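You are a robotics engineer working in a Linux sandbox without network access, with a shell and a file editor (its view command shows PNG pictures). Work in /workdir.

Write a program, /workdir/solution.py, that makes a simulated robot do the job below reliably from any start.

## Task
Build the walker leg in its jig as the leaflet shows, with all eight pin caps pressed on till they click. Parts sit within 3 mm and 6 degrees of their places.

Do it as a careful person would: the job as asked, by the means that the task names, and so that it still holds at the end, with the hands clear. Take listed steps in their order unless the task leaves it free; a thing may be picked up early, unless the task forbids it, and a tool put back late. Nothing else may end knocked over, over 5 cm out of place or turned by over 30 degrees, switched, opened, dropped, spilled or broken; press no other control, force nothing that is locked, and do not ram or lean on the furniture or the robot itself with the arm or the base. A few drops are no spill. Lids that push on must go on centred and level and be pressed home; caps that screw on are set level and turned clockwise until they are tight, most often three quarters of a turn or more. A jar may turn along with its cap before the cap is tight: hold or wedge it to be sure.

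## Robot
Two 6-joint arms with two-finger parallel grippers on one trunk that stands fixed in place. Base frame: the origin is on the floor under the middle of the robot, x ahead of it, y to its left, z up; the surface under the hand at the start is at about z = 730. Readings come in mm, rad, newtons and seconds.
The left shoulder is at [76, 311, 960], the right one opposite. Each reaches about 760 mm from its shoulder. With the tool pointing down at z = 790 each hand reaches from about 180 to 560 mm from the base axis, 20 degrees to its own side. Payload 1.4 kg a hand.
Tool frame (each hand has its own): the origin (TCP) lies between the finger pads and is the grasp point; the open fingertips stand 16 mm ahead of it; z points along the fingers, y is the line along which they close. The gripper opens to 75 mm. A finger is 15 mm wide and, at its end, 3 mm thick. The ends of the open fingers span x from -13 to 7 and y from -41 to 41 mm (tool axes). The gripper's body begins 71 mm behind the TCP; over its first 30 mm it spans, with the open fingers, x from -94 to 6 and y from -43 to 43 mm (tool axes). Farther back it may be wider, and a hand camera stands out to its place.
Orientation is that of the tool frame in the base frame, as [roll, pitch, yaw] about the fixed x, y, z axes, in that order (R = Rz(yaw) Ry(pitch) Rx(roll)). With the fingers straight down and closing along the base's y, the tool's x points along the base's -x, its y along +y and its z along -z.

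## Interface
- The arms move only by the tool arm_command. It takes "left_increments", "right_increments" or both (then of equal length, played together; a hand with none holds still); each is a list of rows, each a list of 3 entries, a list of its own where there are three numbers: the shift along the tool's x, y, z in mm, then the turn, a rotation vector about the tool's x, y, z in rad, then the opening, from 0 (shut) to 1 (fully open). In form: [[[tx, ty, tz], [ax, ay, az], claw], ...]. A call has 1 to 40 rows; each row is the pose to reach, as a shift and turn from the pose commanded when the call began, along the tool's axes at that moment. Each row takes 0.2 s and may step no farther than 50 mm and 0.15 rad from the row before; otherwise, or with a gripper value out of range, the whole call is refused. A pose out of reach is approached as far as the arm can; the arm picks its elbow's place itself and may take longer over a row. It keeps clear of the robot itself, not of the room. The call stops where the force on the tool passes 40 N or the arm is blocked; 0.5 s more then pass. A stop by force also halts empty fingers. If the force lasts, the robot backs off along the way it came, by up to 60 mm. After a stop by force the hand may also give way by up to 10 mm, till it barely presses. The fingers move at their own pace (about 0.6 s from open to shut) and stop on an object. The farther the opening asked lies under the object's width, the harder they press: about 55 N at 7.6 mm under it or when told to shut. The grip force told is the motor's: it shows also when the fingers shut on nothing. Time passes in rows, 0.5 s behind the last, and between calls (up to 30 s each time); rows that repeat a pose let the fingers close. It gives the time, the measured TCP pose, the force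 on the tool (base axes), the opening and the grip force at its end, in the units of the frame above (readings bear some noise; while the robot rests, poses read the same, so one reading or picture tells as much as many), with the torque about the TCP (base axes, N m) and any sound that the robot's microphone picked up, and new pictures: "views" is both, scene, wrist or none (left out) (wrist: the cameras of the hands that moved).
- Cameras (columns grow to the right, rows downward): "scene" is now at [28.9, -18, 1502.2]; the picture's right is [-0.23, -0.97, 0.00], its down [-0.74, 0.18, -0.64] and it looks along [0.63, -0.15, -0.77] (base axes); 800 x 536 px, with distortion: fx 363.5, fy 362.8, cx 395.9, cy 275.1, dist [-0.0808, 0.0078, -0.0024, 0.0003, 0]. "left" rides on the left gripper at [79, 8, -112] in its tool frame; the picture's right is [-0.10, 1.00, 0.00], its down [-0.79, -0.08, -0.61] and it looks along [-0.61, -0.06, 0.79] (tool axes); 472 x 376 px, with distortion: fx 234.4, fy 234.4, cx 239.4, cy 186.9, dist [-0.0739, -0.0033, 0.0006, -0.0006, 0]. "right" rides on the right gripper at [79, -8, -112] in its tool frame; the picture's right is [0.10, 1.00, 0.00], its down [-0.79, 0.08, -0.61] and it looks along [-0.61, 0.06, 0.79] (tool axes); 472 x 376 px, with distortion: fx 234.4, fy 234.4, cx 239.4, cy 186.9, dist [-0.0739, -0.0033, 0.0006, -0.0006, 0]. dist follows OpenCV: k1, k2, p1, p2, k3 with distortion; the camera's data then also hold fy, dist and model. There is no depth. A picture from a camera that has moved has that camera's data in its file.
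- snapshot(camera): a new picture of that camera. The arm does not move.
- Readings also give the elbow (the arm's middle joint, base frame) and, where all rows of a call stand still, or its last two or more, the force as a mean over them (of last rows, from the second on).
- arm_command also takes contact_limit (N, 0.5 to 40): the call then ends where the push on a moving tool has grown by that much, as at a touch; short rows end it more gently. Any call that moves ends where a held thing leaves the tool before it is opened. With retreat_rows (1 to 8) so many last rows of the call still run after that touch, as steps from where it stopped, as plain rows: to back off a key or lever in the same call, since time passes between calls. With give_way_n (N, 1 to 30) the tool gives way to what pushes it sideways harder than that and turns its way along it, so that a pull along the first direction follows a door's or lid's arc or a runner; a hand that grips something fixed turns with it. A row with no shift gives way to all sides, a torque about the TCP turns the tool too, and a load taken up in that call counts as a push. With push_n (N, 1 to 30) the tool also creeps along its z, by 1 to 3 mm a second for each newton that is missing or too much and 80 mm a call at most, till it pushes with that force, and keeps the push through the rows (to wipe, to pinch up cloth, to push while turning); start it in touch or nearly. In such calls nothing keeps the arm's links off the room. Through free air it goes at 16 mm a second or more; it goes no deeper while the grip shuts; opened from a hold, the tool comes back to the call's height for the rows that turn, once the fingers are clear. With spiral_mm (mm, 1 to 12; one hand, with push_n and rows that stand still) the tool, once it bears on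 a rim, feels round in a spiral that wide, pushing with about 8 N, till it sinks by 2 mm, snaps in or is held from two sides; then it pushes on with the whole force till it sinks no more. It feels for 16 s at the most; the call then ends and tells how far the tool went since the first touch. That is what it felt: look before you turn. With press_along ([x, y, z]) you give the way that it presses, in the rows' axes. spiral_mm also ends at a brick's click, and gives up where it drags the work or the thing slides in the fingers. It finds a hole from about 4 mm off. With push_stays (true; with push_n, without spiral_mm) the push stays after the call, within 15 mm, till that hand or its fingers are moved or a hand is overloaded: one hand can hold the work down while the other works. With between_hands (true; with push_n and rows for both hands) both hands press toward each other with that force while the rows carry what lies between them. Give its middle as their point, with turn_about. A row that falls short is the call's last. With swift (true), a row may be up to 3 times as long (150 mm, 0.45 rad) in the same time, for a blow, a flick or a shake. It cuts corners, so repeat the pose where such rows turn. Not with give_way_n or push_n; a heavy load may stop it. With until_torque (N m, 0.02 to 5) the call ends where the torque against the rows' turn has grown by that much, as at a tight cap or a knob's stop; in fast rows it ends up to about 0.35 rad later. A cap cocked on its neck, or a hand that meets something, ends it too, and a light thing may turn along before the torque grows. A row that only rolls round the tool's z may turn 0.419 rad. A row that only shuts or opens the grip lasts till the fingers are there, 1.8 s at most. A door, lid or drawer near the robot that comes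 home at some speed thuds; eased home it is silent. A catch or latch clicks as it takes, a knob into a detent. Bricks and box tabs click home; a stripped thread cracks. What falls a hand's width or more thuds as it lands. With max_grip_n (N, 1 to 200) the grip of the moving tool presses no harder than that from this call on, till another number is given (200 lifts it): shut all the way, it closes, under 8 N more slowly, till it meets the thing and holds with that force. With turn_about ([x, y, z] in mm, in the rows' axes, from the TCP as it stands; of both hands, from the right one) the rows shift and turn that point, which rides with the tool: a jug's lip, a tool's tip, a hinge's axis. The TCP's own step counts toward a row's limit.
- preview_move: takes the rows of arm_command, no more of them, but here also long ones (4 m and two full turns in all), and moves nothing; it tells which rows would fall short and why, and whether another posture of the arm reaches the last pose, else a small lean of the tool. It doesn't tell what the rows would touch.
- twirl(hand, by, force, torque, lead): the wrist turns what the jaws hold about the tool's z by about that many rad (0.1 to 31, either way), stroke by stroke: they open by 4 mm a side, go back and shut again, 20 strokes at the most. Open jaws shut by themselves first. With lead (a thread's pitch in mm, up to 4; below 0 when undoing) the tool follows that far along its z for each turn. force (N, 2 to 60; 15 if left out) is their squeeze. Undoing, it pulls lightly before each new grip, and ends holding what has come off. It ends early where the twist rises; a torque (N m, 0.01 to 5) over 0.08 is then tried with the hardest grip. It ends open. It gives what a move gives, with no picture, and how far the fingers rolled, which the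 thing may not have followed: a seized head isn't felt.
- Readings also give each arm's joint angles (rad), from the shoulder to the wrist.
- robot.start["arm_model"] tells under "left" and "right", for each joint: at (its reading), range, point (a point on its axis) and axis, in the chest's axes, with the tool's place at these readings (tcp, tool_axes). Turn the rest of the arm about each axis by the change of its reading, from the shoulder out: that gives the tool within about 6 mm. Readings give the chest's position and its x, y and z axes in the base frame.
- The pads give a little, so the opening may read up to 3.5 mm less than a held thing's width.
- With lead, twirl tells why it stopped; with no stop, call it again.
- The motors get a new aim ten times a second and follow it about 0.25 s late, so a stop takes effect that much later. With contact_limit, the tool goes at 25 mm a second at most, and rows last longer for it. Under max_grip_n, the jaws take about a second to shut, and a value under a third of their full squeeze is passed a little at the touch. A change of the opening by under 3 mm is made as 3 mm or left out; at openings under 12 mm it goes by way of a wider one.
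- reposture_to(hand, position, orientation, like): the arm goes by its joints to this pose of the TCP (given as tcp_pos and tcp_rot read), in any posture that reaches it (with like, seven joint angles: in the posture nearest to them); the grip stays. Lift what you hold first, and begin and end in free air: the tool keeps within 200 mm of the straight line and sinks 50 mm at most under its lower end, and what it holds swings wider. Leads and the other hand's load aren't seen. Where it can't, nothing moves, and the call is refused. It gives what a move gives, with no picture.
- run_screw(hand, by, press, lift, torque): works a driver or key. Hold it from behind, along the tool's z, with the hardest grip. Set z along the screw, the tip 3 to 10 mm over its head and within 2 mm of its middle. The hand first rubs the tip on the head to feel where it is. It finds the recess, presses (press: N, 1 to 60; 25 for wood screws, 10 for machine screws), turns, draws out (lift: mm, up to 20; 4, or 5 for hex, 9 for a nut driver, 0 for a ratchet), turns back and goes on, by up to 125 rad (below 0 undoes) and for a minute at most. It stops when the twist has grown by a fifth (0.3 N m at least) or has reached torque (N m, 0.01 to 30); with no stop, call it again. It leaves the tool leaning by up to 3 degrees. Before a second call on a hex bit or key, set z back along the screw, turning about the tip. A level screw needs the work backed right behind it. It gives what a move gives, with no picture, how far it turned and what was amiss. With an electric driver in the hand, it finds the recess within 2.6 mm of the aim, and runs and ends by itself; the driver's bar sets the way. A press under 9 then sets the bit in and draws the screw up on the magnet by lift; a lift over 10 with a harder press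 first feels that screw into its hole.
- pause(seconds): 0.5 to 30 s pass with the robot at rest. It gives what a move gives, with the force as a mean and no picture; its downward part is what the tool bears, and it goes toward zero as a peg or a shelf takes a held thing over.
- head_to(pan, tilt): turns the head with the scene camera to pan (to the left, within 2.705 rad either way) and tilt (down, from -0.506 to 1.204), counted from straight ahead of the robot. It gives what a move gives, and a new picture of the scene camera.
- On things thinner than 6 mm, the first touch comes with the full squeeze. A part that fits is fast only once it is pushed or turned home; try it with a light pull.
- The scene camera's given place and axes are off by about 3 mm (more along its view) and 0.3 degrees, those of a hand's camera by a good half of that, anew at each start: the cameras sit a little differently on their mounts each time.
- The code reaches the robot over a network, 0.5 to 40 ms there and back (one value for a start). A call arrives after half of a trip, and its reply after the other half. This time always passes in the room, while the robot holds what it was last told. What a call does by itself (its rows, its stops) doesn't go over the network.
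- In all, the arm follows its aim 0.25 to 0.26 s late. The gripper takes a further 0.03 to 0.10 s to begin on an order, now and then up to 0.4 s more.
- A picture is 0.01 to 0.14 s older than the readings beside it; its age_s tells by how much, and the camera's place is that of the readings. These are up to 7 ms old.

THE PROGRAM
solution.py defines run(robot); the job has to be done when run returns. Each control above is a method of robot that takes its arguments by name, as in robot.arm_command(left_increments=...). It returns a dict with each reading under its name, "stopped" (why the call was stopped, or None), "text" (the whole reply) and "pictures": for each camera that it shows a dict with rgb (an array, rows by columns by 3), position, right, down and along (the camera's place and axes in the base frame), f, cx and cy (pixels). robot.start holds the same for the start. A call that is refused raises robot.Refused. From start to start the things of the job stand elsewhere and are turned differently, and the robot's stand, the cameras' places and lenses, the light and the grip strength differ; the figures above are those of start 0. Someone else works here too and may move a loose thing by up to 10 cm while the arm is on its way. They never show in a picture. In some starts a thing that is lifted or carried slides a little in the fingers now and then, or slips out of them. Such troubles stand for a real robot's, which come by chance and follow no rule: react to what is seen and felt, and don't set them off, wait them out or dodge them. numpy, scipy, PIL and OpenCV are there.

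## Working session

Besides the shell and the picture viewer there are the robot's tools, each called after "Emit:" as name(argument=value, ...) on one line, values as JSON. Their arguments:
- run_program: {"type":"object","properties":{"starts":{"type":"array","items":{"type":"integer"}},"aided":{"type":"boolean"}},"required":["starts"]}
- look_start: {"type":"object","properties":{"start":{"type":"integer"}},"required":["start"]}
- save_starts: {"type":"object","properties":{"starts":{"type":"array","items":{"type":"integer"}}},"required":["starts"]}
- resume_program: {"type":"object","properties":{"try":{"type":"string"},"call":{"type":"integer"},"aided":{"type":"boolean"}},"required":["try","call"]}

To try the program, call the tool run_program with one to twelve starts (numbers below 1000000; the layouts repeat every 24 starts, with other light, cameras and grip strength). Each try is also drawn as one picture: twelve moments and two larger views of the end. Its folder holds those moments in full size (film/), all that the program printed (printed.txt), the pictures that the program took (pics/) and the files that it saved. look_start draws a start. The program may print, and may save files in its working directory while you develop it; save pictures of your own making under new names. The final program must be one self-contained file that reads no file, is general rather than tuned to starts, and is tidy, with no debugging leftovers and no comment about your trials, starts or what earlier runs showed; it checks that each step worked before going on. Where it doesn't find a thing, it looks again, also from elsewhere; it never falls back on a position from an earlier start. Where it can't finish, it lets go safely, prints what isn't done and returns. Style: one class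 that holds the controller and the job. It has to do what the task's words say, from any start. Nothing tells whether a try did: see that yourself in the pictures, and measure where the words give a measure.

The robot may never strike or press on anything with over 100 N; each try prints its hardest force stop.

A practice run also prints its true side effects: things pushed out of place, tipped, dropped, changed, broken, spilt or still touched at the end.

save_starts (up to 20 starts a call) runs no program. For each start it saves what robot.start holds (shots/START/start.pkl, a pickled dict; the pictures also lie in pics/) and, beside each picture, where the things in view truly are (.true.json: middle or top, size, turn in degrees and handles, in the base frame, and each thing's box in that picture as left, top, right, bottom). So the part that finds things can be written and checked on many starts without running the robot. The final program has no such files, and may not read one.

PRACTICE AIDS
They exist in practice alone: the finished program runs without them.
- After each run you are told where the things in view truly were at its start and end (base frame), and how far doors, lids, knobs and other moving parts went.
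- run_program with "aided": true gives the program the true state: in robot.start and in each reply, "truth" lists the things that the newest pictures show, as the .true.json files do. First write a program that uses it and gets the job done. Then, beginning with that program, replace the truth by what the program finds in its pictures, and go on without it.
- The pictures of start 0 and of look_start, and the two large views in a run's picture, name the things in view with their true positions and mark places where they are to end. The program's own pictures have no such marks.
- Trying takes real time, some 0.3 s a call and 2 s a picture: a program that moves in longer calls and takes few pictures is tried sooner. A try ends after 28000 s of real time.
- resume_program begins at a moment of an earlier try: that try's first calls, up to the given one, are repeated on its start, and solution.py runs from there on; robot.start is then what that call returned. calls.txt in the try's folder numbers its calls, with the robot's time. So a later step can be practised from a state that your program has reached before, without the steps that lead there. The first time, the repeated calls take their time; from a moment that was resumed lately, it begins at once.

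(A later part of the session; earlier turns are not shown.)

Emit:
run_program(starts=[209114,260210,709322,828110,419157,915934,666188,667195,548456,220617,663589,618353])

```text
start 209114: the program ran to its end; ended at 516 s after 148 calls; force stops 0; side effects: none; picture: runs/050_start209114/film.png
truly, at the start (base frame, mm): leg jig middle [492.0, -42.0, 751.0], turned -90.0 degrees; hip block middle [701.0, 57.0, 755.0], turned 175.0 degrees; knee block middle [668.0, 288.0, 758.0], turned 135.0 degrees; foot block middle [359.0, 55.0, 754.0], turned 180.0 degrees; foot sole middle [633.0, -182.0, 750.0], turned 162.0 degrees; thigh link middle [541.0, 191.0, 746.0], turned 68.0 degrees; thigh link middle [423.0, 304.0, 746.0], turned 177.0 degrees; shin link middle [431.0, 263.0, 746.0], turned 10.0 degrees; shin link middle [693.0, -304.0, 745.0], turned -143.0 degrees; pin cap middle [424.0, -319.0, 748.0], turned -166.0 degrees; pin cap middle [545.0, -299.0, 748.0], turned 69.0 degrees; pin cap middle [376.0, -73.0, 748.0], turned -139.0 degrees; pin cap middle [374.0, -166.0, 748.0], turned 53.0 degrees; pin cap middle [377.0, -408.0, 736.0], turned 112.0 degrees; pin cap middle [575.0, -363.0, 748.0], turned 142.0 degrees; pin cap middle [466.0, -274.0, 748.0], turned 58.0 degrees
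truly, at the end (base frame, mm): leg jig middle [492.0, -42.0, 751.0], turned -90.0 degrees; hip block middle [723.0, 114.0, 752.0], turned -117.0 degrees; knee block middle [668.0, 288.0, 758.0], turned 135.0 degrees; foot block middle [359.0, 55.0, 754.0], turned 180.0 degrees; foot sole middle [633.0, -182.0, 750.0], turned 162.0 degrees; thigh link middle [541.0, 191.0, 746.0], turned 68.0 degrees; thigh link middle [423.0, 304.0, 746.0], turned 177.0 degrees; shin link middle [431.0, 263.0, 746.0], turned 10.0 degrees; shin link middle [693.0, -304.0, 745.0], turned -143.0 degrees; pin cap middle [424.0, -319.0, 748.0], turned -166.0 degrees; pin cap middle [545.0, -299.0, 748.0], turned 69.0 degrees; pin cap middle [376.0, -73.0, 748.0], turned -139.0 degrees; pin cap middle [374.0, -166.0, 748.0], turned 53.0 degrees; pin cap middle [377.0, -408.0, 736.0], turned 112.0 degrees; pin cap middle [575.0, -363.0, 748.0], turned 142.0 degrees; pin cap middle [466.0, -274.0, 748.0], turned 58.0 degrees
Setback: the hip is not where it was.
Setback: the hip is not where it was.
Setback: the hip is not where it was.
Setback: there is no way to take the hip.
Setback: the hip is not where it was.
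Setback: the hip is not where it was.
Setback: the hip is not where it was.
Setback: there is no way to take the hip.
Setback: the hip is not where it was.
Setback: the hip is not where it was.
Setback: the hip is not where it was.
Setback: there is no way to take the hip.
Setback: the hip is not where it was.
Setback: the hip is not where it was.
Setback: the hip is not where it was.
Setback: there is no way to take the hip.
Setback: the hip is not where it was.
Setback: the hip is not where it was.
Setback: the hip is not where it was.
Setback: there is no way to take the hip.
Not done: hip, knee, foot, sole, thigh, thigh, shin, shin, cap, cap, cap, cap, cap, cap, cap, cap.

start 260210: the program ran to its end; ended at 852 s after 494 calls; force stops 0; side effects: none; picture: runs/050_start260210/film.png
truly, at the start (base frame, mm): leg jig middle [492.0, -42.0, 751.0], turned -90.0 degrees; hip block middle [701.0, 57.0, 755.0], turned 175.0 degrees; knee block middle [668.0, 288.0, 758.0], turned 135.0 degrees; foot block middle [359.0, 55.0, 754.0], turned 180.0 degrees; foot sole middle [633.0, -182.0, 750.0], turned 162.0 degrees; thigh link middle [541.0, 191.0, 746.0], turned 68.0 degrees; thigh link middle [423.0, 304.0, 746.0], turned 177.0 degrees; shin link middle [431.0, 263.0, 746.0], turned 10.0 degrees; shin link middle [693.0, -304.0, 745.0], turned -143.0 degrees; pin cap middle [424.0, -319.0, 748.0], turned -166.0 degrees; pin cap middle [545.0, -299.0, 748.0], turned 69.0 degrees; pin cap middle [376.0, -73.0, 748.0], turned -139.0 degrees; pin cap middle [374.0, -166.0, 748.0], turned 53.0 degrees; pin cap middle [377.0, -408.0, 736.0], turned 112.0 degrees; pin cap middle [575.0, -363.0, 748.0], turned 142.0 degrees; pin cap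 middle [466.0, -274.0, 748.0], turned 58.0 degrees
truly, at the end (base frame, mm): leg jig middle [492.0, -42.0, 751.0], turned -90.0 degrees; hip block middle [481.0, 61.0, 771.0], turned -90.0 degrees; knee block middle [507.0, -38.0, 771.0], turned 90.0 degrees; foot block middle [494.0, -148.0, 771.0], turned -90.0 degrees; foot sole middle [494.0, -168.0, 763.0], turned -90.0 degrees; thigh link middle [477.0, 12.0, 775.0], turned -70.0 degrees; thigh link middle [511.0, 12.0, 775.0], turned 110.0 degrees; shin link middle [477.0, -96.0, 775.0], turned 73.0 degrees; shin link middle [511.0, -95.0, 775.0], turned -107.0 degrees; pin cap middle [498.0, -139.0, 785.0], turned 103.0 degrees; pin cap middle [524.0, -53.0, 785.0], turned 22.0 degrees; pin cap middle [465.0, 47.0, 785.0], turned -118.0 degrees; pin cap middle [524.0, -23.0, 785.0], turned 99.0 degrees; pin cap middle [464.0, -139.0, 785.0], turned -37.0 degrees; pin cap middle [490.0, -53.0, 785.0], turned -177.0 degrees; pin cap middle [490.0, -23.0, 785.0], turned 27.0 degrees
Setback: the cap did not go in.
The leg is built and all eight caps clicked.

start 709322: the program ran to its end; ended at 842 s after 500 calls; force stops 0; side effects: none; picture: runs/050_start709322/film.png
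truly, at the start (base frame, mm): leg jig middle [492.0, -42.0, 751.0], turned -90.0 degrees; hip block middle [701.0, 57.0, 755.0], turned 175.0 degrees; knee block middle [668.0, 288.0, 758.0], turned 135.0 degrees; foot block middle [359.0, 55.0, 754.0], turned 180.0 degrees; foot sole middle [633.0, -182.0, 750.0], turned 162.0 degrees; thigh link middle [541.0, 191.0, 746.0], turned 68.0 degrees; thigh link middle [423.0, 304.0, 746.0], turned 177.0 degrees; shin link middle [431.0, 263.0, 746.0], turned 10.0 degrees; shin link middle [693.0, -304.0, 745.0], turned -143.0 degrees; pin cap middle [424.0, -319.0, 748.0], turned -166.0 degrees; pin cap middle [545.0, -299.0, 748.0], turned 69.0 degrees; pin cap middle [376.0, -73.0, 748.0], turned -139.0 degrees; pin cap middle [374.0, -166.0, 748.0], turned 53.0 degrees; pin cap middle [377.0, -408.0, 736.0], turned 112.0 degrees; pin cap middle [575.0, -363.0, 748.0], turned 142.0 degrees; pin cap middle [466.0, -274.0, 748.0], turned 58.0 degrees
truly, at the end (base frame, mm): leg jig middle [492.0, -42.0, 751.0], turned -90.0 degrees; hip block middle [482.0, 60.0, 771.0], turned -90.0 degrees; knee block middle [507.0, -38.0, 771.0], turned 89.0 degrees; foot block middle [494.0, -148.0, 771.0], turned -90.0 degrees; foot sole middle [494.0, -168.0, 763.0], turned -90.0 degrees; thigh link middle [477.0, 12.0, 775.0], turned -70.0 degrees; thigh link middle [511.0, 11.0, 775.0], turned 110.0 degrees; shin link middle [477.0, -96.0, 775.0], turned 73.0 degrees; shin link middle [511.0, -96.0, 775.0], turned -107.0 degrees; pin cap middle [464.0, -139.0, 785.0], turned -74.0 degrees; pin cap middle [524.0, -53.0, 785.0], turned 83.0 degrees; pin cap middle [490.0, -23.0, 785.0], turned -139.0 degrees; pin cap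 middle [524.0, -23.0, 785.0], turned 112.0 degrees; pin cap middle [498.0, -139.0, 785.0], turned 174.0 degrees; pin cap middle [465.0, 47.0, 785.0], turned 161.0 degrees; pin cap middle [490.0, -53.0, 785.0], turned -63.0 degrees
Setback: the cap did not go in.
Setback: the cap did not go in.
The leg is built and all eight caps clicked.

start 828110: the program ran to its end; ended at 919 s after 527 calls; force stops 0; side effects: none; picture: runs/050_start828110/film.png
truly, at the start (base frame, mm): leg jig middle [349.0, -21.0, 751.0], turned 89.0 degrees; hip block middle [395.0, 277.0, 758.0], turned 123.0 degrees; knee block middle [474.0, -45.0, 758.0], turned -155.0 degrees; foot block middle [479.0, 60.0, 758.0], turned -9.0 degrees; foot sole middle [549.0, -337.0, 750.0], turned -13.0 degrees; thigh link middle [445.0, 205.0, 746.0], turned 0.0 degrees; thigh link middle [548.0, 325.0, 741.0], turned 154.0 degrees; shin link middle [273.0, 220.0, 746.0], turned -112.0 degrees; shin link middle [604.0, -46.0, 734.0], turned 96.0 degrees; pin cap middle [492.0, -333.0, 748.0], turned -3.0 degrees; pin cap middle [441.0, -237.0, 748.0], turned 46.0 degrees; pin cap middle [600.0, -176.0, 736.0], turned -168.0 degrees; pin cap middle [532.0, -255.0, 748.0], turned -178.0 degrees; pin cap middle [603.0, -241.0, 736.0], turned -172.0 degrees; pin cap middle [417.0, -205.0, 748.0], turned 110.0 degrees; pin cap middle [425.0, -282.0, 748.0], turned 35.0 degrees
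truly, at the end (base frame, mm): leg jig middle [349.0, -21.0, 751.0], turned 89.0 degrees; hip block middle [358.0, -123.0, 771.0], turned 89.0 degrees; knee block middle [334.0, -25.0, 771.0], turned 88.0 degrees; foot block middle [350.0, 85.0, 771.0], turned 89.0 degrees; foot sole middle [349.0, 105.0, 763.0], turned 89.0 degrees; thigh link middle [329.0, -74.0, 775.0], turned -71.0 degrees; thigh link middle [363.0, -75.0, 775.0], turned 109.0 degrees; shin link middle [365.0, 33.0, 775.0], turned 72.0 degrees; shin link middle [332.0, 33.0, 775.0], turned 72.0 degrees; pin cap middle [351.0, -10.0, 785.0], turned 136.0 degrees; pin cap middle [345.0, 76.0, 785.0], turned -11.0 degrees; pin cap middle [317.0, -39.0, 785.0], turned -168.0 degrees; pin cap middle [341.0, -110.0, 785.0], turned -163.0 degrees; pin cap middle [375.0, -110.0, 785.0], turned -83.0 degrees; pin cap middle [351.0, -40.0, 785.0], turned -172.0 degrees; pin cap middle [318.0, -9.0, 785.0], turned -98.0 degrees
Setback: the shin is not where it was.
Setback: the cap did not go in.
Setback: the cap did not go in.
The leg is built and all eight caps clicked.

start 419157: the program ran to its end; ended at 920 s after 521 calls; force stops 0; side effects: none; picture: runs/050_start419157/film.png
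truly, at the start (base frame, mm): leg jig middle [442.0, 8.0, 751.0], turned -90.0 degrees; hip block middle [605.0, 212.0, 758.0], turned 31.0 degrees; knee block middle [631.0, 344.0, 758.0], turned -68.0 degrees; foot block middle [584.0, 119.0, 758.0], turned -86.0 degrees; foot sole middle [581.0, -132.0, 750.0], turned -152.0 degrees; thigh link middle [417.0, 341.0, 746.0], turned 109.0 degrees; thigh link middle [478.0, 226.0, 746.0], turned -74.0 degrees; shin link middle [308.0, 262.0, 737.0], turned -91.0 degrees; shin link middle [648.0, -76.0, 742.0], turned -101.0 degrees; pin cap middle [542.0, -310.0, 748.0], turned 56.0 degrees; pin cap middle [608.0, -207.0, 748.0], turned -116.0 degrees; pin cap middle [530.0, -75.0, 748.0], turned 48.0 degrees; pin cap middle [444.0, -360.0, 736.0], turned -95.0 degrees; pin cap middle [559.0, -274.0, 748.0], turned 41.0 degrees; pin cap middle [525.0, -17.0, 748.0], turned 141.0 degrees; pin cap middle [578.0, -317.0, 748.0], turned 66.0 degrees
truly, at the end (base frame, mm): leg jig middle [442.0, 8.0, 751.0], turned -90.0 degrees; hip block middle [431.0, 110.0, 771.0], turned -90.0 degrees; knee block middle [457.0, 12.0, 771.0], turned -90.0 degrees; foot block middle [443.0, -98.0, 771.0], turned -90.0 degrees; foot sole middle [444.0, -118.0, 763.0], turned -90.0 degrees; thigh link middle [461.0, 62.0, 775.0], turned -70.0 degrees; thigh link middle [427.0, 62.0, 775.0], turned -70.0 degrees; shin link middle [427.0, -46.0, 775.0], turned -107.0 degrees; shin link middle [461.0, -46.0, 775.0], turned -107.0 degrees; pin cap middle [414.0, 97.0, 785.0], turned 131.0 degrees; pin cap middle [474.0, 27.0, 785.0], turned -129.0 degrees; pin cap middle [448.0, -89.0, 785.0], turned 51.0 degrees; pin cap middle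 [414.0, -89.0, 785.0], turned 116.0 degrees; pin cap middle [440.0, -3.0, 785.0], turned -119.0 degrees; pin cap middle [448.0, 97.0, 785.0], turned 173.0 degrees; pin cap middle [474.0, -3.0, 785.0], turned -37.0 degrees
Setback: the shin is not in the fingers as it should be.
Setback: there is no way to take the shin.
Setback: the shin did not go in.
The leg is built and all eight caps clicked.

start 915934: the program ran to its end; ended at 901 s after 516 calls; force stops 0; side effects: none; picture: runs/050_start915934/film.png
truly, at the start (base frame, mm): leg jig middle [256.0, -134.0, 751.0], turned 93.0 degrees; hip block middle [500.0, 227.0, 754.0], turned -152.0 degrees; knee block middle [516.0, 60.0, 758.0], turned -62.0 degrees; foot block middle [487.0, -100.0, 758.0], turned 52.0 degrees; foot sole middle [483.0, -340.0, 750.0], turned 5.0 degrees; thigh link middle [279.0, 73.0, 746.0], turned -17.0 degrees; thigh link middle [377.0, -123.0, 746.0], turned 102.0 degrees; shin link middle [407.0, 89.0, 746.0], turned 67.0 degrees; shin link middle [426.0, -465.0, 746.0], turned 174.0 degrees; pin cap middle [354.0, -510.0, 736.0], turned 158.0 degrees; pin cap middle [525.0, -360.0, 748.0], turned -26.0 degrees; pin cap middle [478.0, -223.0, 748.0], turned 59.0 degrees; pin cap middle [576.0, -206.0, 737.0], turned -116.0 degrees; pin cap middle [517.0, -325.0, 748.0], turned 0.0 degrees; pin cap middle [392.0, -365.0, 748.0], turned -121.0 degrees; pin cap middle [486.0, -268.0, 748.0], turned 164.0 degrees
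truly, at the end (base frame, mm): leg jig middle [256.0, -134.0, 751.0], turned 93.0 degrees; hip block middle [272.0, -235.0, 771.0], turned 93.0 degrees; knee block middle [241.0, -139.0, 771.0], turned 93.0 degrees; foot block middle [248.0, -28.0, 771.0], turned 93.0 degrees; foot sole middle [246.0, -9.0, 763.0], turned 93.0 degrees; thigh link middle [240.0, -188.0, 775.0], turned -66.0 degrees; thigh link middle [273.0, -187.0, 775.0], turned -66.0 degrees; shin link middle [233.0, -81.0, 775.0], turned 76.0 degrees; shin link middle [267.0, -79.0, 775.0], turned -104.0 degrees; pin cap middle [289.0, -221.0, 785.0], turned -169.0 degrees; pin cap middle [244.0, -37.0, 785.0], turned 96.0 degrees; pin cap middle [255.0, -223.0, 785.0], turned -12.0 degrees; pin cap middle [224.0, -154.0, 785.0], turned 163.0 degrees; pin cap middle [278.0, -35.0, 785.0], turned 9.0 degrees; pin cap middle [257.0, -123.0, 785.0], turned 167.0 degrees; pin cap middle [258.0, -153.0, 785.0], turned 79.0 degrees
Setback: the cap did not go in.
Setback: the cap did not go in.
The leg is built and all eight caps clicked.

start 666188: the program ran to its end; ended at 919 s after 522 calls; force stops 0; side effects: none; picture: runs/050_start666188/film.png
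truly, at the start (base frame, mm): leg jig middle [492.0, -42.0, 751.0], turned -90.0 degrees; hip block middle [512.0, 178.0, 758.0], turned -17.0 degrees; knee block middle [617.0, 127.0, 758.0], turned -10.0 degrees; foot block middle [713.0, 274.0, 752.0], turned -12.0 degrees; foot sole middle [598.0, -84.0, 750.0], turned 22.0 degrees; thigh link middle [397.0, 225.0, 746.0], turned -28.0 degrees; thigh link middle [529.0, 253.0, 746.0], turned -172.0 degrees; shin link middle [353.0, 110.0, 737.0], turned 84.0 degrees; shin link middle [386.0, -41.0, 746.0], turned 85.0 degrees; pin cap middle [462.0, -386.0, 748.0], turned -179.0 degrees; pin cap middle [472.0, -281.0, 748.0], turned -35.0 degrees; pin cap middle [370.0, -406.0, 736.0], turned -29.0 degrees; pin cap middle [626.0, -177.0, 748.0], turned 122.0 degrees; pin cap middle [608.0, -225.0, 748.0], turned 12.0 degrees; pin cap middle [371.0, -192.0, 748.0], turned 125.0 degrees; pin cap middle [472.0, -214.0, 748.0], turned 136.0 degrees
truly, at the end (base frame, mm): leg jig middle [492.0, -42.0, 751.0], turned -90.0 degrees; hip block middle [482.0, 60.0, 771.0], turned -90.0 degrees; knee block middle [507.0, -38.0, 771.0], turned -90.0 degrees; foot block middle [494.0, -148.0, 771.0], turned -90.0 degrees; foot sole middle [494.0, -168.0, 763.0], turned -91.0 degrees; thigh link middle [511.0, 12.0, 775.0], turned -70.0 degrees; thigh link middle [478.0, 12.0, 775.0], turned 110.0 degrees; shin link middle [477.0, -96.0, 775.0], turned 73.0 degrees; shin link middle [511.0, -96.0, 775.0], turned 73.0 degrees; pin cap middle [524.0, -23.0, 785.0], turned -79.0 degrees; pin cap middle [498.0, -139.0, 785.0], turned -19.0 degrees; pin cap middle [499.0, 47.0, 785.0], turned 73.0 degrees; pin cap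 middle [524.0, -53.0, 785.0], turned 15.0 degrees; pin cap middle [465.0, 47.0, 785.0], turned -160.0 degrees; pin cap middle [490.0, -53.0, 785.0], turned -106.0 degrees; pin cap middle [490.0, -23.0, 785.0], turned 122.0 degrees
Setback: stopped in row 27 (left hand): the held thing left the tool; the commanded pose is now the measured one.
Setback: the thigh did not go in.
Setback: the cap did not go in.
Setback: the cap did not go in.
The leg is built and all eight caps clicked.

start 667195: the program ran to its end; ended at 1044 s after 560 calls; force stops 0; side effects: none; picture: runs/050_start667195/film.png
truly, at the start (base frame, mm): leg jig middle [442.0, -42.0, 751.0], turned -90.0 degrees; hip block middle [616.0, 305.0, 758.0], turned -19.0 degrees; knee block middle [554.0, -38.0, 758.0], turned -117.0 degrees; foot block middle [653.0, 14.0, 753.0], turned -176.0 degrees; foot sole middle [548.0, 74.0, 750.0], turned 25.0 degrees; thigh link middle [333.0, 225.0, 746.0], turned -176.0 degrees; thigh link middle [464.0, 166.0, 746.0], turned 15.0 degrees; shin link middle [413.0, 304.0, 746.0], turned -75.0 degrees; shin link middle [315.0, -177.0, 744.0], turned 107.0 degrees; pin cap middle [340.0, -51.0, 748.0], turned -16.0 degrees; pin cap middle [316.0, -399.0, 736.0], turned -28.0 degrees; pin cap middle [593.0, -221.0, 748.0], turned -32.0 degrees; pin cap middle [600.0, -312.0, 748.0], turned -20.0 degrees; pin cap middle [596.0, -350.0, 748.0], turned 84.0 degrees; pin cap middle [519.0, -243.0, 748.0], turned 91.0 degrees; pin cap middle [331.0, -17.0, 748.0], turned -39.0 degrees
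truly, at the end (base frame, mm): leg jig middle [442.0, -42.0, 751.0], turned -90.0 degrees; hip block middle [431.0, 60.0, 771.0], turned -90.0 degrees; knee block middle [457.0, -38.0, 771.0], turned -90.0 degrees; foot block middle [444.0, -148.0, 771.0], turned -90.0 degrees; foot sole middle [444.0, -168.0, 763.0], turned -91.0 degrees; thigh link middle [461.0, 12.0, 775.0], turned 110.0 degrees; thigh link middle [427.0, 12.0, 775.0], turned -69.0 degrees; shin link middle [427.0, -96.0, 775.0], turned -107.0 degrees; shin link middle [461.0, -96.0, 775.0], turned -107.0 degrees; pin cap middle [448.0, 47.0, 785.0], turned 172.0 degrees; pin cap middle [474.0, -53.0, 785.0], turned -163.0 degrees; pin cap middle [440.0, -23.0, 785.0], turned -26.0 degrees; pin cap middle [414.0, 47.0, 785.0], turned 12.0 degrees; pin cap middle [474.0, -23.0, 785.0], turned 83.0 degrees; pin cap middle [440.0, -53.0, 785.0], turned 105.0 degrees; pin cap middle [415.0, -139.0, 785.0], turned -140.0 degrees
Setback: the knee did not go in.
Setback: the foot did not go in.
Setback: the cap is not where it was.
Setback: the cap did not go in.
Setback: the cap did not go in.
The leg is built and all eight caps clicked.

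start 548456: the program ran to its end; ended at 771 s after 469 calls; force stops 0; side effects: none; picture: runs/050_start548456/film.png
truly, at the start (base frame, mm): leg jig middle [342.0, 58.0, 751.0], turned -90.0 degrees; hip block middle [517.0, 187.0, 758.0], turned -154.0 degrees; knee block middle [473.0, 429.0, 754.0], turned -156.0 degrees; foot block middle [333.0, 401.0, 758.0], turned -83.0 degrees; foot sole middle [228.0, 92.0, 750.0], turned 77.0 degrees; thigh link middle [416.0, 320.0, 746.0], turned 84.0 degrees; thigh link middle [538.0, 72.0, 746.0], turned -85.0 degrees; shin link middle [285.0, 271.0, 746.0], turned -150.0 degrees; shin link middle [561.0, -136.0, 734.0], turned -89.0 degrees; pin cap middle [248.0, 162.0, 748.0], turned 171.0 degrees; pin cap middle [422.0, -286.0, 748.0], turned 99.0 degrees; pin cap middle [502.0, -71.0, 748.0], turned -76.0 degrees; pin cap middle [259.0, -284.0, 748.0], turned 157.0 degrees; pin cap middle [230.0, -143.0, 748.0], turned 36.0 degrees; pin cap middle [224.0, -88.0, 748.0], turned 167.0 degrees; pin cap middle [248.0, 43.0, 748.0], turned -12.0 degrees
truly, at the end (base frame, mm): leg jig middle [342.0, 58.0, 751.0], turned -90.0 degrees; hip block middle [331.0, 161.0, 771.0], turned -90.0 degrees; knee block middle [357.0, 62.0, 771.0], turned -90.0 degrees; foot block middle [343.0, -48.0, 771.0], turned -90.0 degrees; foot sole middle [344.0, -68.0, 763.0], turned -90.0 degrees; thigh link middle [327.0, 112.0, 775.0], turned -69.0 degrees; thigh link middle [361.0, 112.0, 775.0], turned -69.0 degrees; shin link middle [361.0, 4.0, 775.0], turned 73.0 degrees; shin link middle [327.0, 4.0, 775.0], turned 73.0 degrees; pin cap middle [348.0, 147.0, 785.0], turned 98.0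 degrees; pin cap middle [340.0, 77.0, 785.0], turned 56.0 degrees; pin cap middle [374.0, 77.0, 785.0], turned 96.0 degrees; pin cap middle [374.0, 47.0, 785.0], turned 69.0 degrees; pin cap middle [340.0, 47.0, 785.0], turned 53.0 degrees; pin cap middle [348.0, -39.0, 785.0], turned -38.0 degrees; pin cap middle [314.0, 147.0, 785.0], turned -158.0 degrees
Setback: the sole did not go in.
Setback: the cap did not go in.
The leg is built and all eight caps clicked.

start 220617: the program ran to its end; ended at 844 s after 480 calls; force stops 0; side effects: none; picture: runs/050_start220617/film.png
truly, at the start (base frame, mm): leg jig middle [392.0, -92.0, 751.0], turned -90.0 degrees; hip block middle [584.0, -135.0, 758.0], turned 137.0 degrees; knee block middle [602.0, 204.0, 755.0], turned -124.0 degrees; foot block middle [534.0, 19.0, 758.0], turned -86.0 degrees; foot sole middle [604.0, -230.0, 739.0], turned 4.0 degrees; thigh link middle [334.0, 200.0, 746.0], turned 172.0 degrees; thigh link middle [453.0, 145.0, 746.0], turned 112.0 degrees; shin link middle [283.0, 9.0, 746.0], turned 83.0 degrees; shin link middle [530.0, -46.0, 746.0], turned 23.0 degrees; pin cap middle [275.0, -277.0, 748.0], turned 43.0 degrees; pin cap middle [351.0, -436.0, 748.0], turned -141.0 degrees; pin cap middle [358.0, -360.0, 748.0], turned 86.0 degrees; pin cap middle [527.0, -374.0, 748.0], turned 142.0 degrees; pin cap middle [398.0, -373.0, 748.0], turned -15.0 degrees; pin cap middle [452.0, -362.0, 748.0], turned 94.0 degrees; pin cap middle [496.0, -112.0, 748.0], turned -64.0 degrees
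truly, at the end (base frame, mm): leg jig middle [392.0, -92.0, 751.0], turned -90.0 degrees; hip block middle [381.0, 11.0, 771.0], turned -91.0 degrees; knee block middle [407.0, -88.0, 771.0], turned -90.0 degrees; foot block middle [393.0, -198.0, 771.0], turned -90.0 degrees; foot sole middle [394.0, -218.0, 763.0], turned -89.0 degrees; thigh link middle [411.0, -38.0, 775.0], turned 110.0 degrees; thigh link middle [377.0, -38.0, 775.0], turned 110.0 degrees; shin link middle [410.0, -146.0, 775.0], turned 73.0 degrees; shin link middle [377.0, -146.0, 775.0], turned 73.0 degrees; pin cap middle [398.0, -3.0, 785.0], turned 117.0 degrees; pin cap middle [390.0, -103.0, 785.0], turned -32.0 degrees; pin cap middle [424.0, -103.0, 785.0], turned -157.0 degrees; pin cap middle [364.0, -189.0, 785.0], turned -20.0 degrees; pin cap middle [424.0, -73.0, 785.0], turned 109.0 degrees; pin cap middle [398.0, -189.0, 785.0], turned -10.0 degrees; pin cap middle [390.0, -73.0, 785.0], turned -49.0 degrees
Setback: the cap did not go in.
The leg is built and all eight caps clicked.

start 663589: the program ran to its end; ended at 946 s after 522 calls; force stops 0; side effects: none; picture: runs/050_start663589/film.png
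truly, at the start (base frame, mm): leg jig middle [442.0, 8.0, 751.0], turned -90.0 degrees; hip block middle [615.0, 382.0, 752.0], turned 94.0 degrees; knee block middle [630.0, 115.0, 758.0], turned -135.0 degrees; foot block middle [326.0, 96.0, 758.0], turned 15.0 degrees; foot sole middle [613.0, -47.0, 750.0], turned 78.0 degrees; thigh link middle [365.0, 299.0, 746.0], turned 53.0 degrees; thigh link middle [509.0, 208.0, 746.0], turned 148.0 degrees; shin link middle [489.0, 359.0, 746.0], turned -21.0 degrees; shin link middle [558.0, -191.0, 746.0], turned 4.0 degrees; pin cap middle [321.0, -323.0, 748.0], turned 173.0 degrees; pin cap middle [451.0, -300.0, 748.0], turned 26.0 degrees; pin cap middle [639.0, -232.0, 748.0], turned 136.0 degrees; pin cap middle [534.0, -306.0, 748.0], turned 142.0 degrees; pin cap middle [601.0, -154.0, 748.0], turned 34.0 degrees; pin cap middle [489.0, -318.0, 748.0], turned -62.0 degrees; pin cap middle [366.0, -246.0, 748.0], turned 166.0 degrees
truly, at the end (base frame, mm): leg jig middle [442.0, 8.0, 751.0], turned -90.0 degrees; hip block middle [431.0, 111.0, 771.0], turned -90.0 degrees; knee block middle [457.0, 12.0, 771.0], turned -90.0 degrees; foot block middle [444.0, -98.0, 771.0], turned -90.0 degrees; foot sole middle [444.0, -118.0, 763.0], turned -89.0 degrees; thigh link middle [427.0, 62.0, 775.0], turned -70.0 degrees; thigh link middle [461.0, 62.0, 775.0], turned 110.0 degrees; shin link middle [461.0, -46.0, 775.0], turned 73.0 degrees; shin link middle [427.0, -46.0, 775.0], turned 73.0 degrees; pin cap middle [414.0, 97.0, 785.0], turned -137.0 degrees; pin cap middle [440.0, -3.0, 785.0], turned 148.0 degrees; pin cap middle [414.0, -89.0, 785.0], turned -135.0 degrees; pin cap middle [440.0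, 27.0, 785.0], turned 41.0 degrees; pin cap middle [448.0, 97.0, 785.0], turned 69.0 degrees; pin cap middle [474.0, 27.0, 785.0], turned 28.0 degrees; pin cap middle [448.0, -89.0, 785.0], turned -119.0 degrees
Setback: the hip is not where it was.
Setback: the hip is not where it was.
Setback: the hip is not where it was.
Setback: there is no way to take the hip.
Setback: the thigh did not go in.
The leg is built and all eight caps clicked.

start 618353: the program ran to its end; ended at 984 s after 568 calls; force stops 0; side effects: none; picture: runs/050_start618353/film.png
truly, at the start (base frame, mm): leg jig middle [442.0, 58.0, 751.0], turned -90.0 degrees; hip block middle [619.0, 428.0, 753.0], turned 87.0 degrees; knee block middle [479.0, 327.0, 758.0], turned -100.0 degrees; foot block middle [584.0, 169.0, 758.0], turned -86.0 degrees; foot sole middle [624.0, 90.0, 750.0], turned -19.0 degrees; thigh link middle [314.0, 42.0, 744.0], turned -55.0 degrees; thigh link middle [358.0, 398.0, 746.0], turned 62.0 degrees; shin link middle [391.0, 244.0, 746.0], turned -17.0 degrees; shin link middle [616.0, -166.0, 746.0], turned -115.0 degrees; pin cap middle [586.0, -268.0, 748.0], turned 151.0 degrees; pin cap middle [655.0, -46.0, 736.0], turned -111.0 degrees; pin cap middle [533.0, -93.0, 748.0], turned -143.0 degrees; pin cap middle [479.0, -133.0, 748.0], turned -66.0 degrees; pin cap middle [555.0, -23.0, 748.0], turned 153.0 degrees; pin cap middle [549.0, 36.0, 748.0], turned -178.0 degrees; pin cap middle [311.0, -205.0, 736.0], turned 52.0 degrees
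truly, at the end (base frame, mm): leg jig middle [442.0, 58.0, 751.0], turned -90.0 degrees; hip block middle [431.0, 161.0, 771.0], turned -90.0 degrees; knee block middle [457.0, 62.0, 771.0], turned 91.0 degrees; foot block middle [444.0, -48.0, 771.0], turned -90.0 degrees; foot sole middle [444.0, -69.0, 763.0], turned -90.0 degrees; thigh link middle [461.0, 112.0, 775.0], turned -70.0 degrees; thigh link middle [427.0, 112.0, 775.0], turned -70.0 degrees; shin link middle [428.0, 4.0, 775.0], turned 73.0 degrees; shin link middle [462.0, 4.0, 775.0], turned -107.0 degrees; pin cap middle [448.0, 148.0, 785.0], turned -116.0 degrees; pin cap middle [415.0, -39.0, 785.0], turned -154.0 degrees; pin cap middle [441.0, 47.0, 785.0], turned 97.0 degrees; pin cap middle [440.0, 77.0, 785.0], turned -140.0 degrees; pin cap middle [474.0, 47.0, 785.0], turned -175.0 degrees; pin cap middle [414.0, 147.0, 785.0], turned 10.0 degrees; pin cap middle [449.0, -39.0, 785.0], turned 68.0 degrees
Setback: the shin did not go in.
Setback: the cap did not go in.
Setback: the cap did not go in.
Setback: the cap did not go in.
Setback: the cap did not go in.
Setback: the cap did not go in.
The leg is built and all eight caps clicked.
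```

```bash
cd /workdir && head -70 runs/050_start209114/dbg.txt | cut -c1-200; echo ------; head -40 runs/050_start663589/dbg.txt | cut -c1-200
```

```text
3 survey cap[ 370. -396.]1.00 cap[ 572. -358.]1.00 cap[ 422. -314.]1.00 cap[ 542. -294.]1.00 cap[670. -62.]1.00 cap[ 464. -268.]1.00 cap[ 368. -162.]1.00 shin[428. 264.]1.00 thigh[422. 304.]0.99 thigh
5 cal left 1 jig 0.41 n521 chi1 
7 cal left 2 jig 0.70 n547 chi7 
9 cal left 3 jig 0.59 n527 chi1 
11 cal left 4 jig 0.59 n564 chi1 
13 cal left 5 jig 0.48 n559 chi1 
16 cal left 6 jig 0.54 n587 chi3 
18 cal left 7 jig 0.57 n485 chi2 
20 cal left 8 jig 0.58 n427 chi3 
22 stock hip [696.  64.] jig 0.63 n93 chi6: hip[722. 117.]0.71/11 cap[734. 129.]0.60/0 
25 stock hip [722. 117.] jig 0.00 n0: hip[721. 120.]0.67/11 cap[731. 127.]0.60/0 sole[737.  93.]0.31/85 sole[737.  93.]0.32/85 hip[721. 120.]0.67/11 
25 PICK hip [721. 120.] left cost 14.4 lean 50 w 49 LAY 
28   refind 0.45 [0.9 -1.2 -0.1|0.16 -0.21 -0.30]
30   refind 0.36 [-0.2 -0.1 -0.7|-0.25 -0.31 -0.46]
31 SETBACK the hip is not where it was 
34 stock hip [721. 120.] jig 0.00 n0: hip[721. 120.]0.67/11 cap[732. 127.]0.52/0 sole[736.  93.]0.38/82 sole[737.  93.]0.38/82 hip[721. 120.]0.67/11 
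36 stock hip [721. 120.] jig 0.00 n0: sole[731.  48.]0.49/20 sole[829. 221.]0.37/0 cap[779.  76.]0.42/89 
38 survey cap[ 422. -313.]1.00 cap[ 370. -397.]1.00 cap[ 574. -357.]1.00 cap[ 542. -293.]1.00 cap[ 464. -269.]1.00 cap[670. -63.]1.00 cap[ 368. -161.]1.00 shin[430. 265.]1.00 thigh[540. 195.]0.99 thig
40 stock hip [718. 111.] jig 0.00 n0: cap[692. 132.]0.30/89 hip[720. 121.]0.72/167 cap[731. 127.]0.57/0 sole[718.  86.]0.34/95 cap[696.  98.]0.34/89 sole[737.  94.]0.31/86 hip[720. 121.]0.72/167 
40 PICK hip [720. 121.] left cost 67.9 lean 49 w 49 LAY 
43   refind 0.40 [0.7 -0.2 -2.9|-0.28 -1.14 -0.31]
44 SETBACK the hip is not where it was 
46 stock hip [720. 121.] jig 0.00 n0: hip[721. 120.]0.79/167 cap[732. 127.]0.52/0 sole[716.  87.]0.38/98 sole[759.  40.]0.32/90 hip[720. 120.]0.70/167 
46 PICK hip [721. 120.] left cost 70.4 lean 49 w 49 LAY 
49   refind 0.40 [0.6 -1.0 -2.6|-0.10 -0.60 -0.22]
50 SETBACK the hip is not where it was 
52 stock hip [721. 120.] jig 0.00 n0: hip[721. 120.]0.80/168 cap[696. 129.]0.31/0 cap[732. 127.]0.47/0 sole[717.  86.]0.35/97 sole[731.  95.]0.32/6 hip[720. 120.]0.71/167 
52 SETBACK there is no way to take the hip 
54 stock hip [721. 120.] jig 0.00 n0: hip[721. 120.]0.80/168 cap[731. 127.]0.53/0 sole[737.  93.]0.33/84 sole[737.  93.]0.34/84 hip[720. 120.]0.71/166 
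54 PICK hip [721. 120.] left cost 72.8 lean 50 w 49 LAY 
57   refind 0.41 [1.1 0.2 -2.0|0.06 -0.56 0.09]
58 SETBACK the hip is not where it was 
60 stock hip [721. 120.] jig 0.00 n0: hip[721. 120.]0.81/168 cap[732. 127.]0.56/0 cap[696. 127.]0.31/0 sole[737.  93.]0.32/84 sole[738.  93.]0.32/85 hip[720. 120.]0.72/167 
60 PICK hip [721. 120.] left cost 75.1 lean 50 w 49 LAY 
63   refind 0.42 [0.8 0.4 -2.1|-0.09 -0.45 0.19]
65   refind 0.33 [0.4 -0.6 -1.1|0.18 0.01 0.02]
66 SETBACK the hip is not where it was 
69 stock hip [721. 120.] jig 0.00 n0: hip[721. 119.]0.82/168 cap[732. 126.]0.49/0 sole[718.  85.]0.36/98 sole[737.  93.]0.33/85 hip[720. 120.]0.72/167 
69 PICK hip [721. 119.] left cost 77.2 lean 50 w 49 LAY 
72   refind 0.41 [1.0 -1.9 -0.8|-0.06 0.12 -0.23]
73 SETBACK the hip is not where it was 
75 stock hip [721. 119.] jig 0.00 n0: hip[721. 120.]0.80/168 cap[732. 127.]0.57/0 sole[737.  93.]0.33/82 hip[720. 120.]0.70/167 
75 SETBACK there is no way to take the hip 
77 stock hip [721. 120.] jig 0.00 n0: hip[721. 120.]0.79/168 cap[731. 127.]0.54/0 sole[717.  86.]0.35/96 hip[720. 120.]0.69/167 
77 PICK hip [721. 120.] left cost 79.5 lean 50 w 49 LAY 
80   refind 0.41 [0.7 -0.9 -1.5|-0.07 -0.22 0.23]
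81 SETBACK the hip is not where it was 
83 stock hip [721. 120.] jig 0.00 n0: hip[721. 120.]0.80/168 cap[696. 129.]0.32/0 cap[732. 127.]0.51/0 sole[737.  93.]0.33/82 sole[717.  86.]0.36/98 hip[720. 120.]0.70/167 
83 PICK hip [721. 120.] left cost 82.0 lean 50 w 49 LAY 
86   refind 0.43 [1.1 0.3 -1.4|0.01 -0.14 0.08]
88   refind 0.30 [0.0 -0.0 -1.5|-0.21 -0.09 0.49]
89 SETBACK the hip is not where it was 
92 stock hip [721. 120.] jig 0.00 n0: hip[722. 121.]0.80/168 cap[733. 128.]0.56/0 sole[718.  87.]0.38/98 sole[738.  95.]0.33/86 hip[721. 122.]0.72/167 
92 PICK hip [722. 121.] left cost 83.5 lean 50 w 49 LAY 
95   refind 0.40 [-0.0 -1.9 -1.8|-0.07 -0.12 0.01]
96 SETBACK the hip is not where it was 
98 stock hip [722. 121.] jig 0.00 n0: hip[721. 120.]0.79/168 cap[732. 127.]0.58/0 sole[738.  94.]0.31/86 sole[759.  42.]0.34/90 hip[720. 121.]0.70/167 
98 SETBACK there is no way to take the hip 
100 stock hip [721. 120.] jig 0.00 n0: hip[721. 120.]0.82/168 cap[731. 127.]0.62/0 sole[737.  93.]0.32/85 sole[737.  93.]0.33/85 hip[720. 120.]0.73/167 
100 PICK hip [721. 120.] left cost 86.0 lean 50 w 49 LAY 
103   refind 0.43 [1.3 -0.4 -1.9|-0.45 -0.40 -0.17]
105   refind 0.33 [0.7 -0.4 0.1|-0.05 0.24 0.29]
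106 SETBACK the hip is not where it was 
109 stock hip [721. 120.] jig 0.00 n0: hip[721. 120.]0.83/168 cap[696. 129.]0.32/0 cap[732. 127.]0.56/0 sole[717.  86.]0.37/97 sole[737.  93.]0.32/86 hip[720. 120.]0.73/167 
109 PICK hip [721. 120.] left cost 87.8 lean 50 w 49 LAY 
112   refind 0.41 [1.2 -0.3 -0.0|-0.04 0.04 -0.47]
113 SETBACK the hip is not where it was 
115 stock hip [721. 120.] jig 0.00 n0: hip[720. 120.]0.81/168 cap[731. 127.]0.57/0 sole[736.  93.]0.30/85 hip[720. 120.]0.71/167 
115 PICK hip [720. 120.] left cost 89.3 lean 50 w 49 LAY 
118   refind 0.40 [2.3 -0.7 -0.2|-0.00 -0.14 0.32]
------
3 survey cap[ 632. -230.]1.00 cap[ 482. -312.]1.00 cap[ 526. -302.]1.00 cap[ 444. -294.]1.00 cap[ 360. -240.]1.00 cap[ 358. -278.]1.00 cap[616. -52.]1.00 cap[ 594. -150.]1.00 cap[ 316. -316.]1.00 thig
5 cal left 1 jig 0.53 n679 chi2 
7 cal left 2 jig 0.59 n575 chi6 
9 cal left 3 jig 0.46 n612 chi7 
11 cal left 4 jig 0.66 n528 chi3 
13 cal left 5 jig 0.64 n581 chi1 
16 cal left 6 jig 0.72 n511 chi3 
18 cal left 7 jig 0.55 n452 chi1 
20 cal left 8 jig 0.39 n494 chi1 
23 stock hip [614. 372.] jig 0.00 n0: cap[622. 366.]0.64/0 cap[585. 362.]0.35/90 hip[616. 382.]0.81/16 hip[616. 382.]0.81/16 
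23 PICK hip [616. 382.] left cost 8.7 lean 29 w 49 LAY 
27   refind 0.55 [1.2 -0.2 -0.7|-0.07 0.64 -0.33]
29   refind 0.41 [-0.8 -0.2 -0.1|-0.17 0.75 -0.05]
30 SETBACK the hip is not where it was 
33 stock hip [616. 382.] jig 0.00 n0: hip[617. 381.]0.70/17 cap[630. 373.]0.48/89 hip[617. 381.]0.71/17 
35 stock hip [617. 381.] jig 0.00 n0: hip[617. 382.]0.74/17 cap[622. 359.]0.31/89 cap[585. 366.]0.38/90 hip[617. 382.]0.75/16 
35 PICK hip [617. 382.] left cost 11.1 lean 28 w 49 LAY 
38   refind 0.56 [-0.6 -0.6 -1.9|-0.08 0.25 -0.12]
40   refind 0.41 [-0.3 0.5 0.2|-0.12 0.31 -0.12]
41 SETBACK the hip is not where it was 
44 stock hip [617. 382.] jig 0.00 n0: hip[617. 381.]0.69/17 cap[628. 373.]0.49/0 hip[617. 381.]0.70/17 
46 stock hip [617. 381.] jig 0.00 n0: hip[617. 382.]0.76/17 cap[619. 368.]0.37/0 cap[585. 366.]0.45/90 hip[617. 382.]0.77/16 
46 PICK hip [617. 382.] left cost 13.0 lean 28 w 49 LAY 
49   refind 0.58 [-0.1 -0.0 -1.2|-0.17 0.42 -0.26]
51   refind 0.40 [0.1 0.4 -0.0|-0.14 0.32 -0.23]
52 SETBACK the hip is not where it was 
55 stock hip [617. 382.] jig 0.00 n0: hip[617. 381.]0.67/17 cap[630. 372.]0.46/89 hip[617. 381.]0.69/18 
57 stock hip [617. 381.] jig 0.00 n0: hip[616. 382.]0.76/17 cap[618. 369.]0.38/0 cap[585. 367.]0.39/89 hip[616. 382.]0.78/16 
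57 SHOVE hip [616. 382.] by [-44.  18.   0.] left press False at [655. 367. 748.] 
60   refind 0.65 [0.6 1.4 0.4|-0.10 0.20 -0.02]
62   refind 0.50 [-0.0 -1.3 -0.3|-0.09 0.23 -0.17]
65   shoved [-9.8 -2.7 -12.2|0.18 2.18 0.03]
66 SETBACK there is no way to take the hip 
69 stock hip [582. 396.] jig 0.00 n0: cap[570. 394.]0.39/89 hip[573. 408.]0.75/0 shin[489. 360.]0.72/0 cap[583. 366.]0.33/90 hip[572. 408.]0.76/0 
69 PICK hip [572. 408.] left cost 1.1 lean 16 w 54 seat 
72   refind 0.78 [0.1 1.1 -0.4|0.05 0.02 0.17]
74   refind 0.81 [-0.1 -1.1 0.2|0.19 0.02 -0.09]
75   at 18 [0.8 0.4 1.7|0.03 -0.36 -0.02]
78   grip 0.76 w 52.8 [-0.3 -0.3 0.1|0.11 0.22 0.04]
78 SEAT [-102.  -11.] cost 0.3 lean 15 
```

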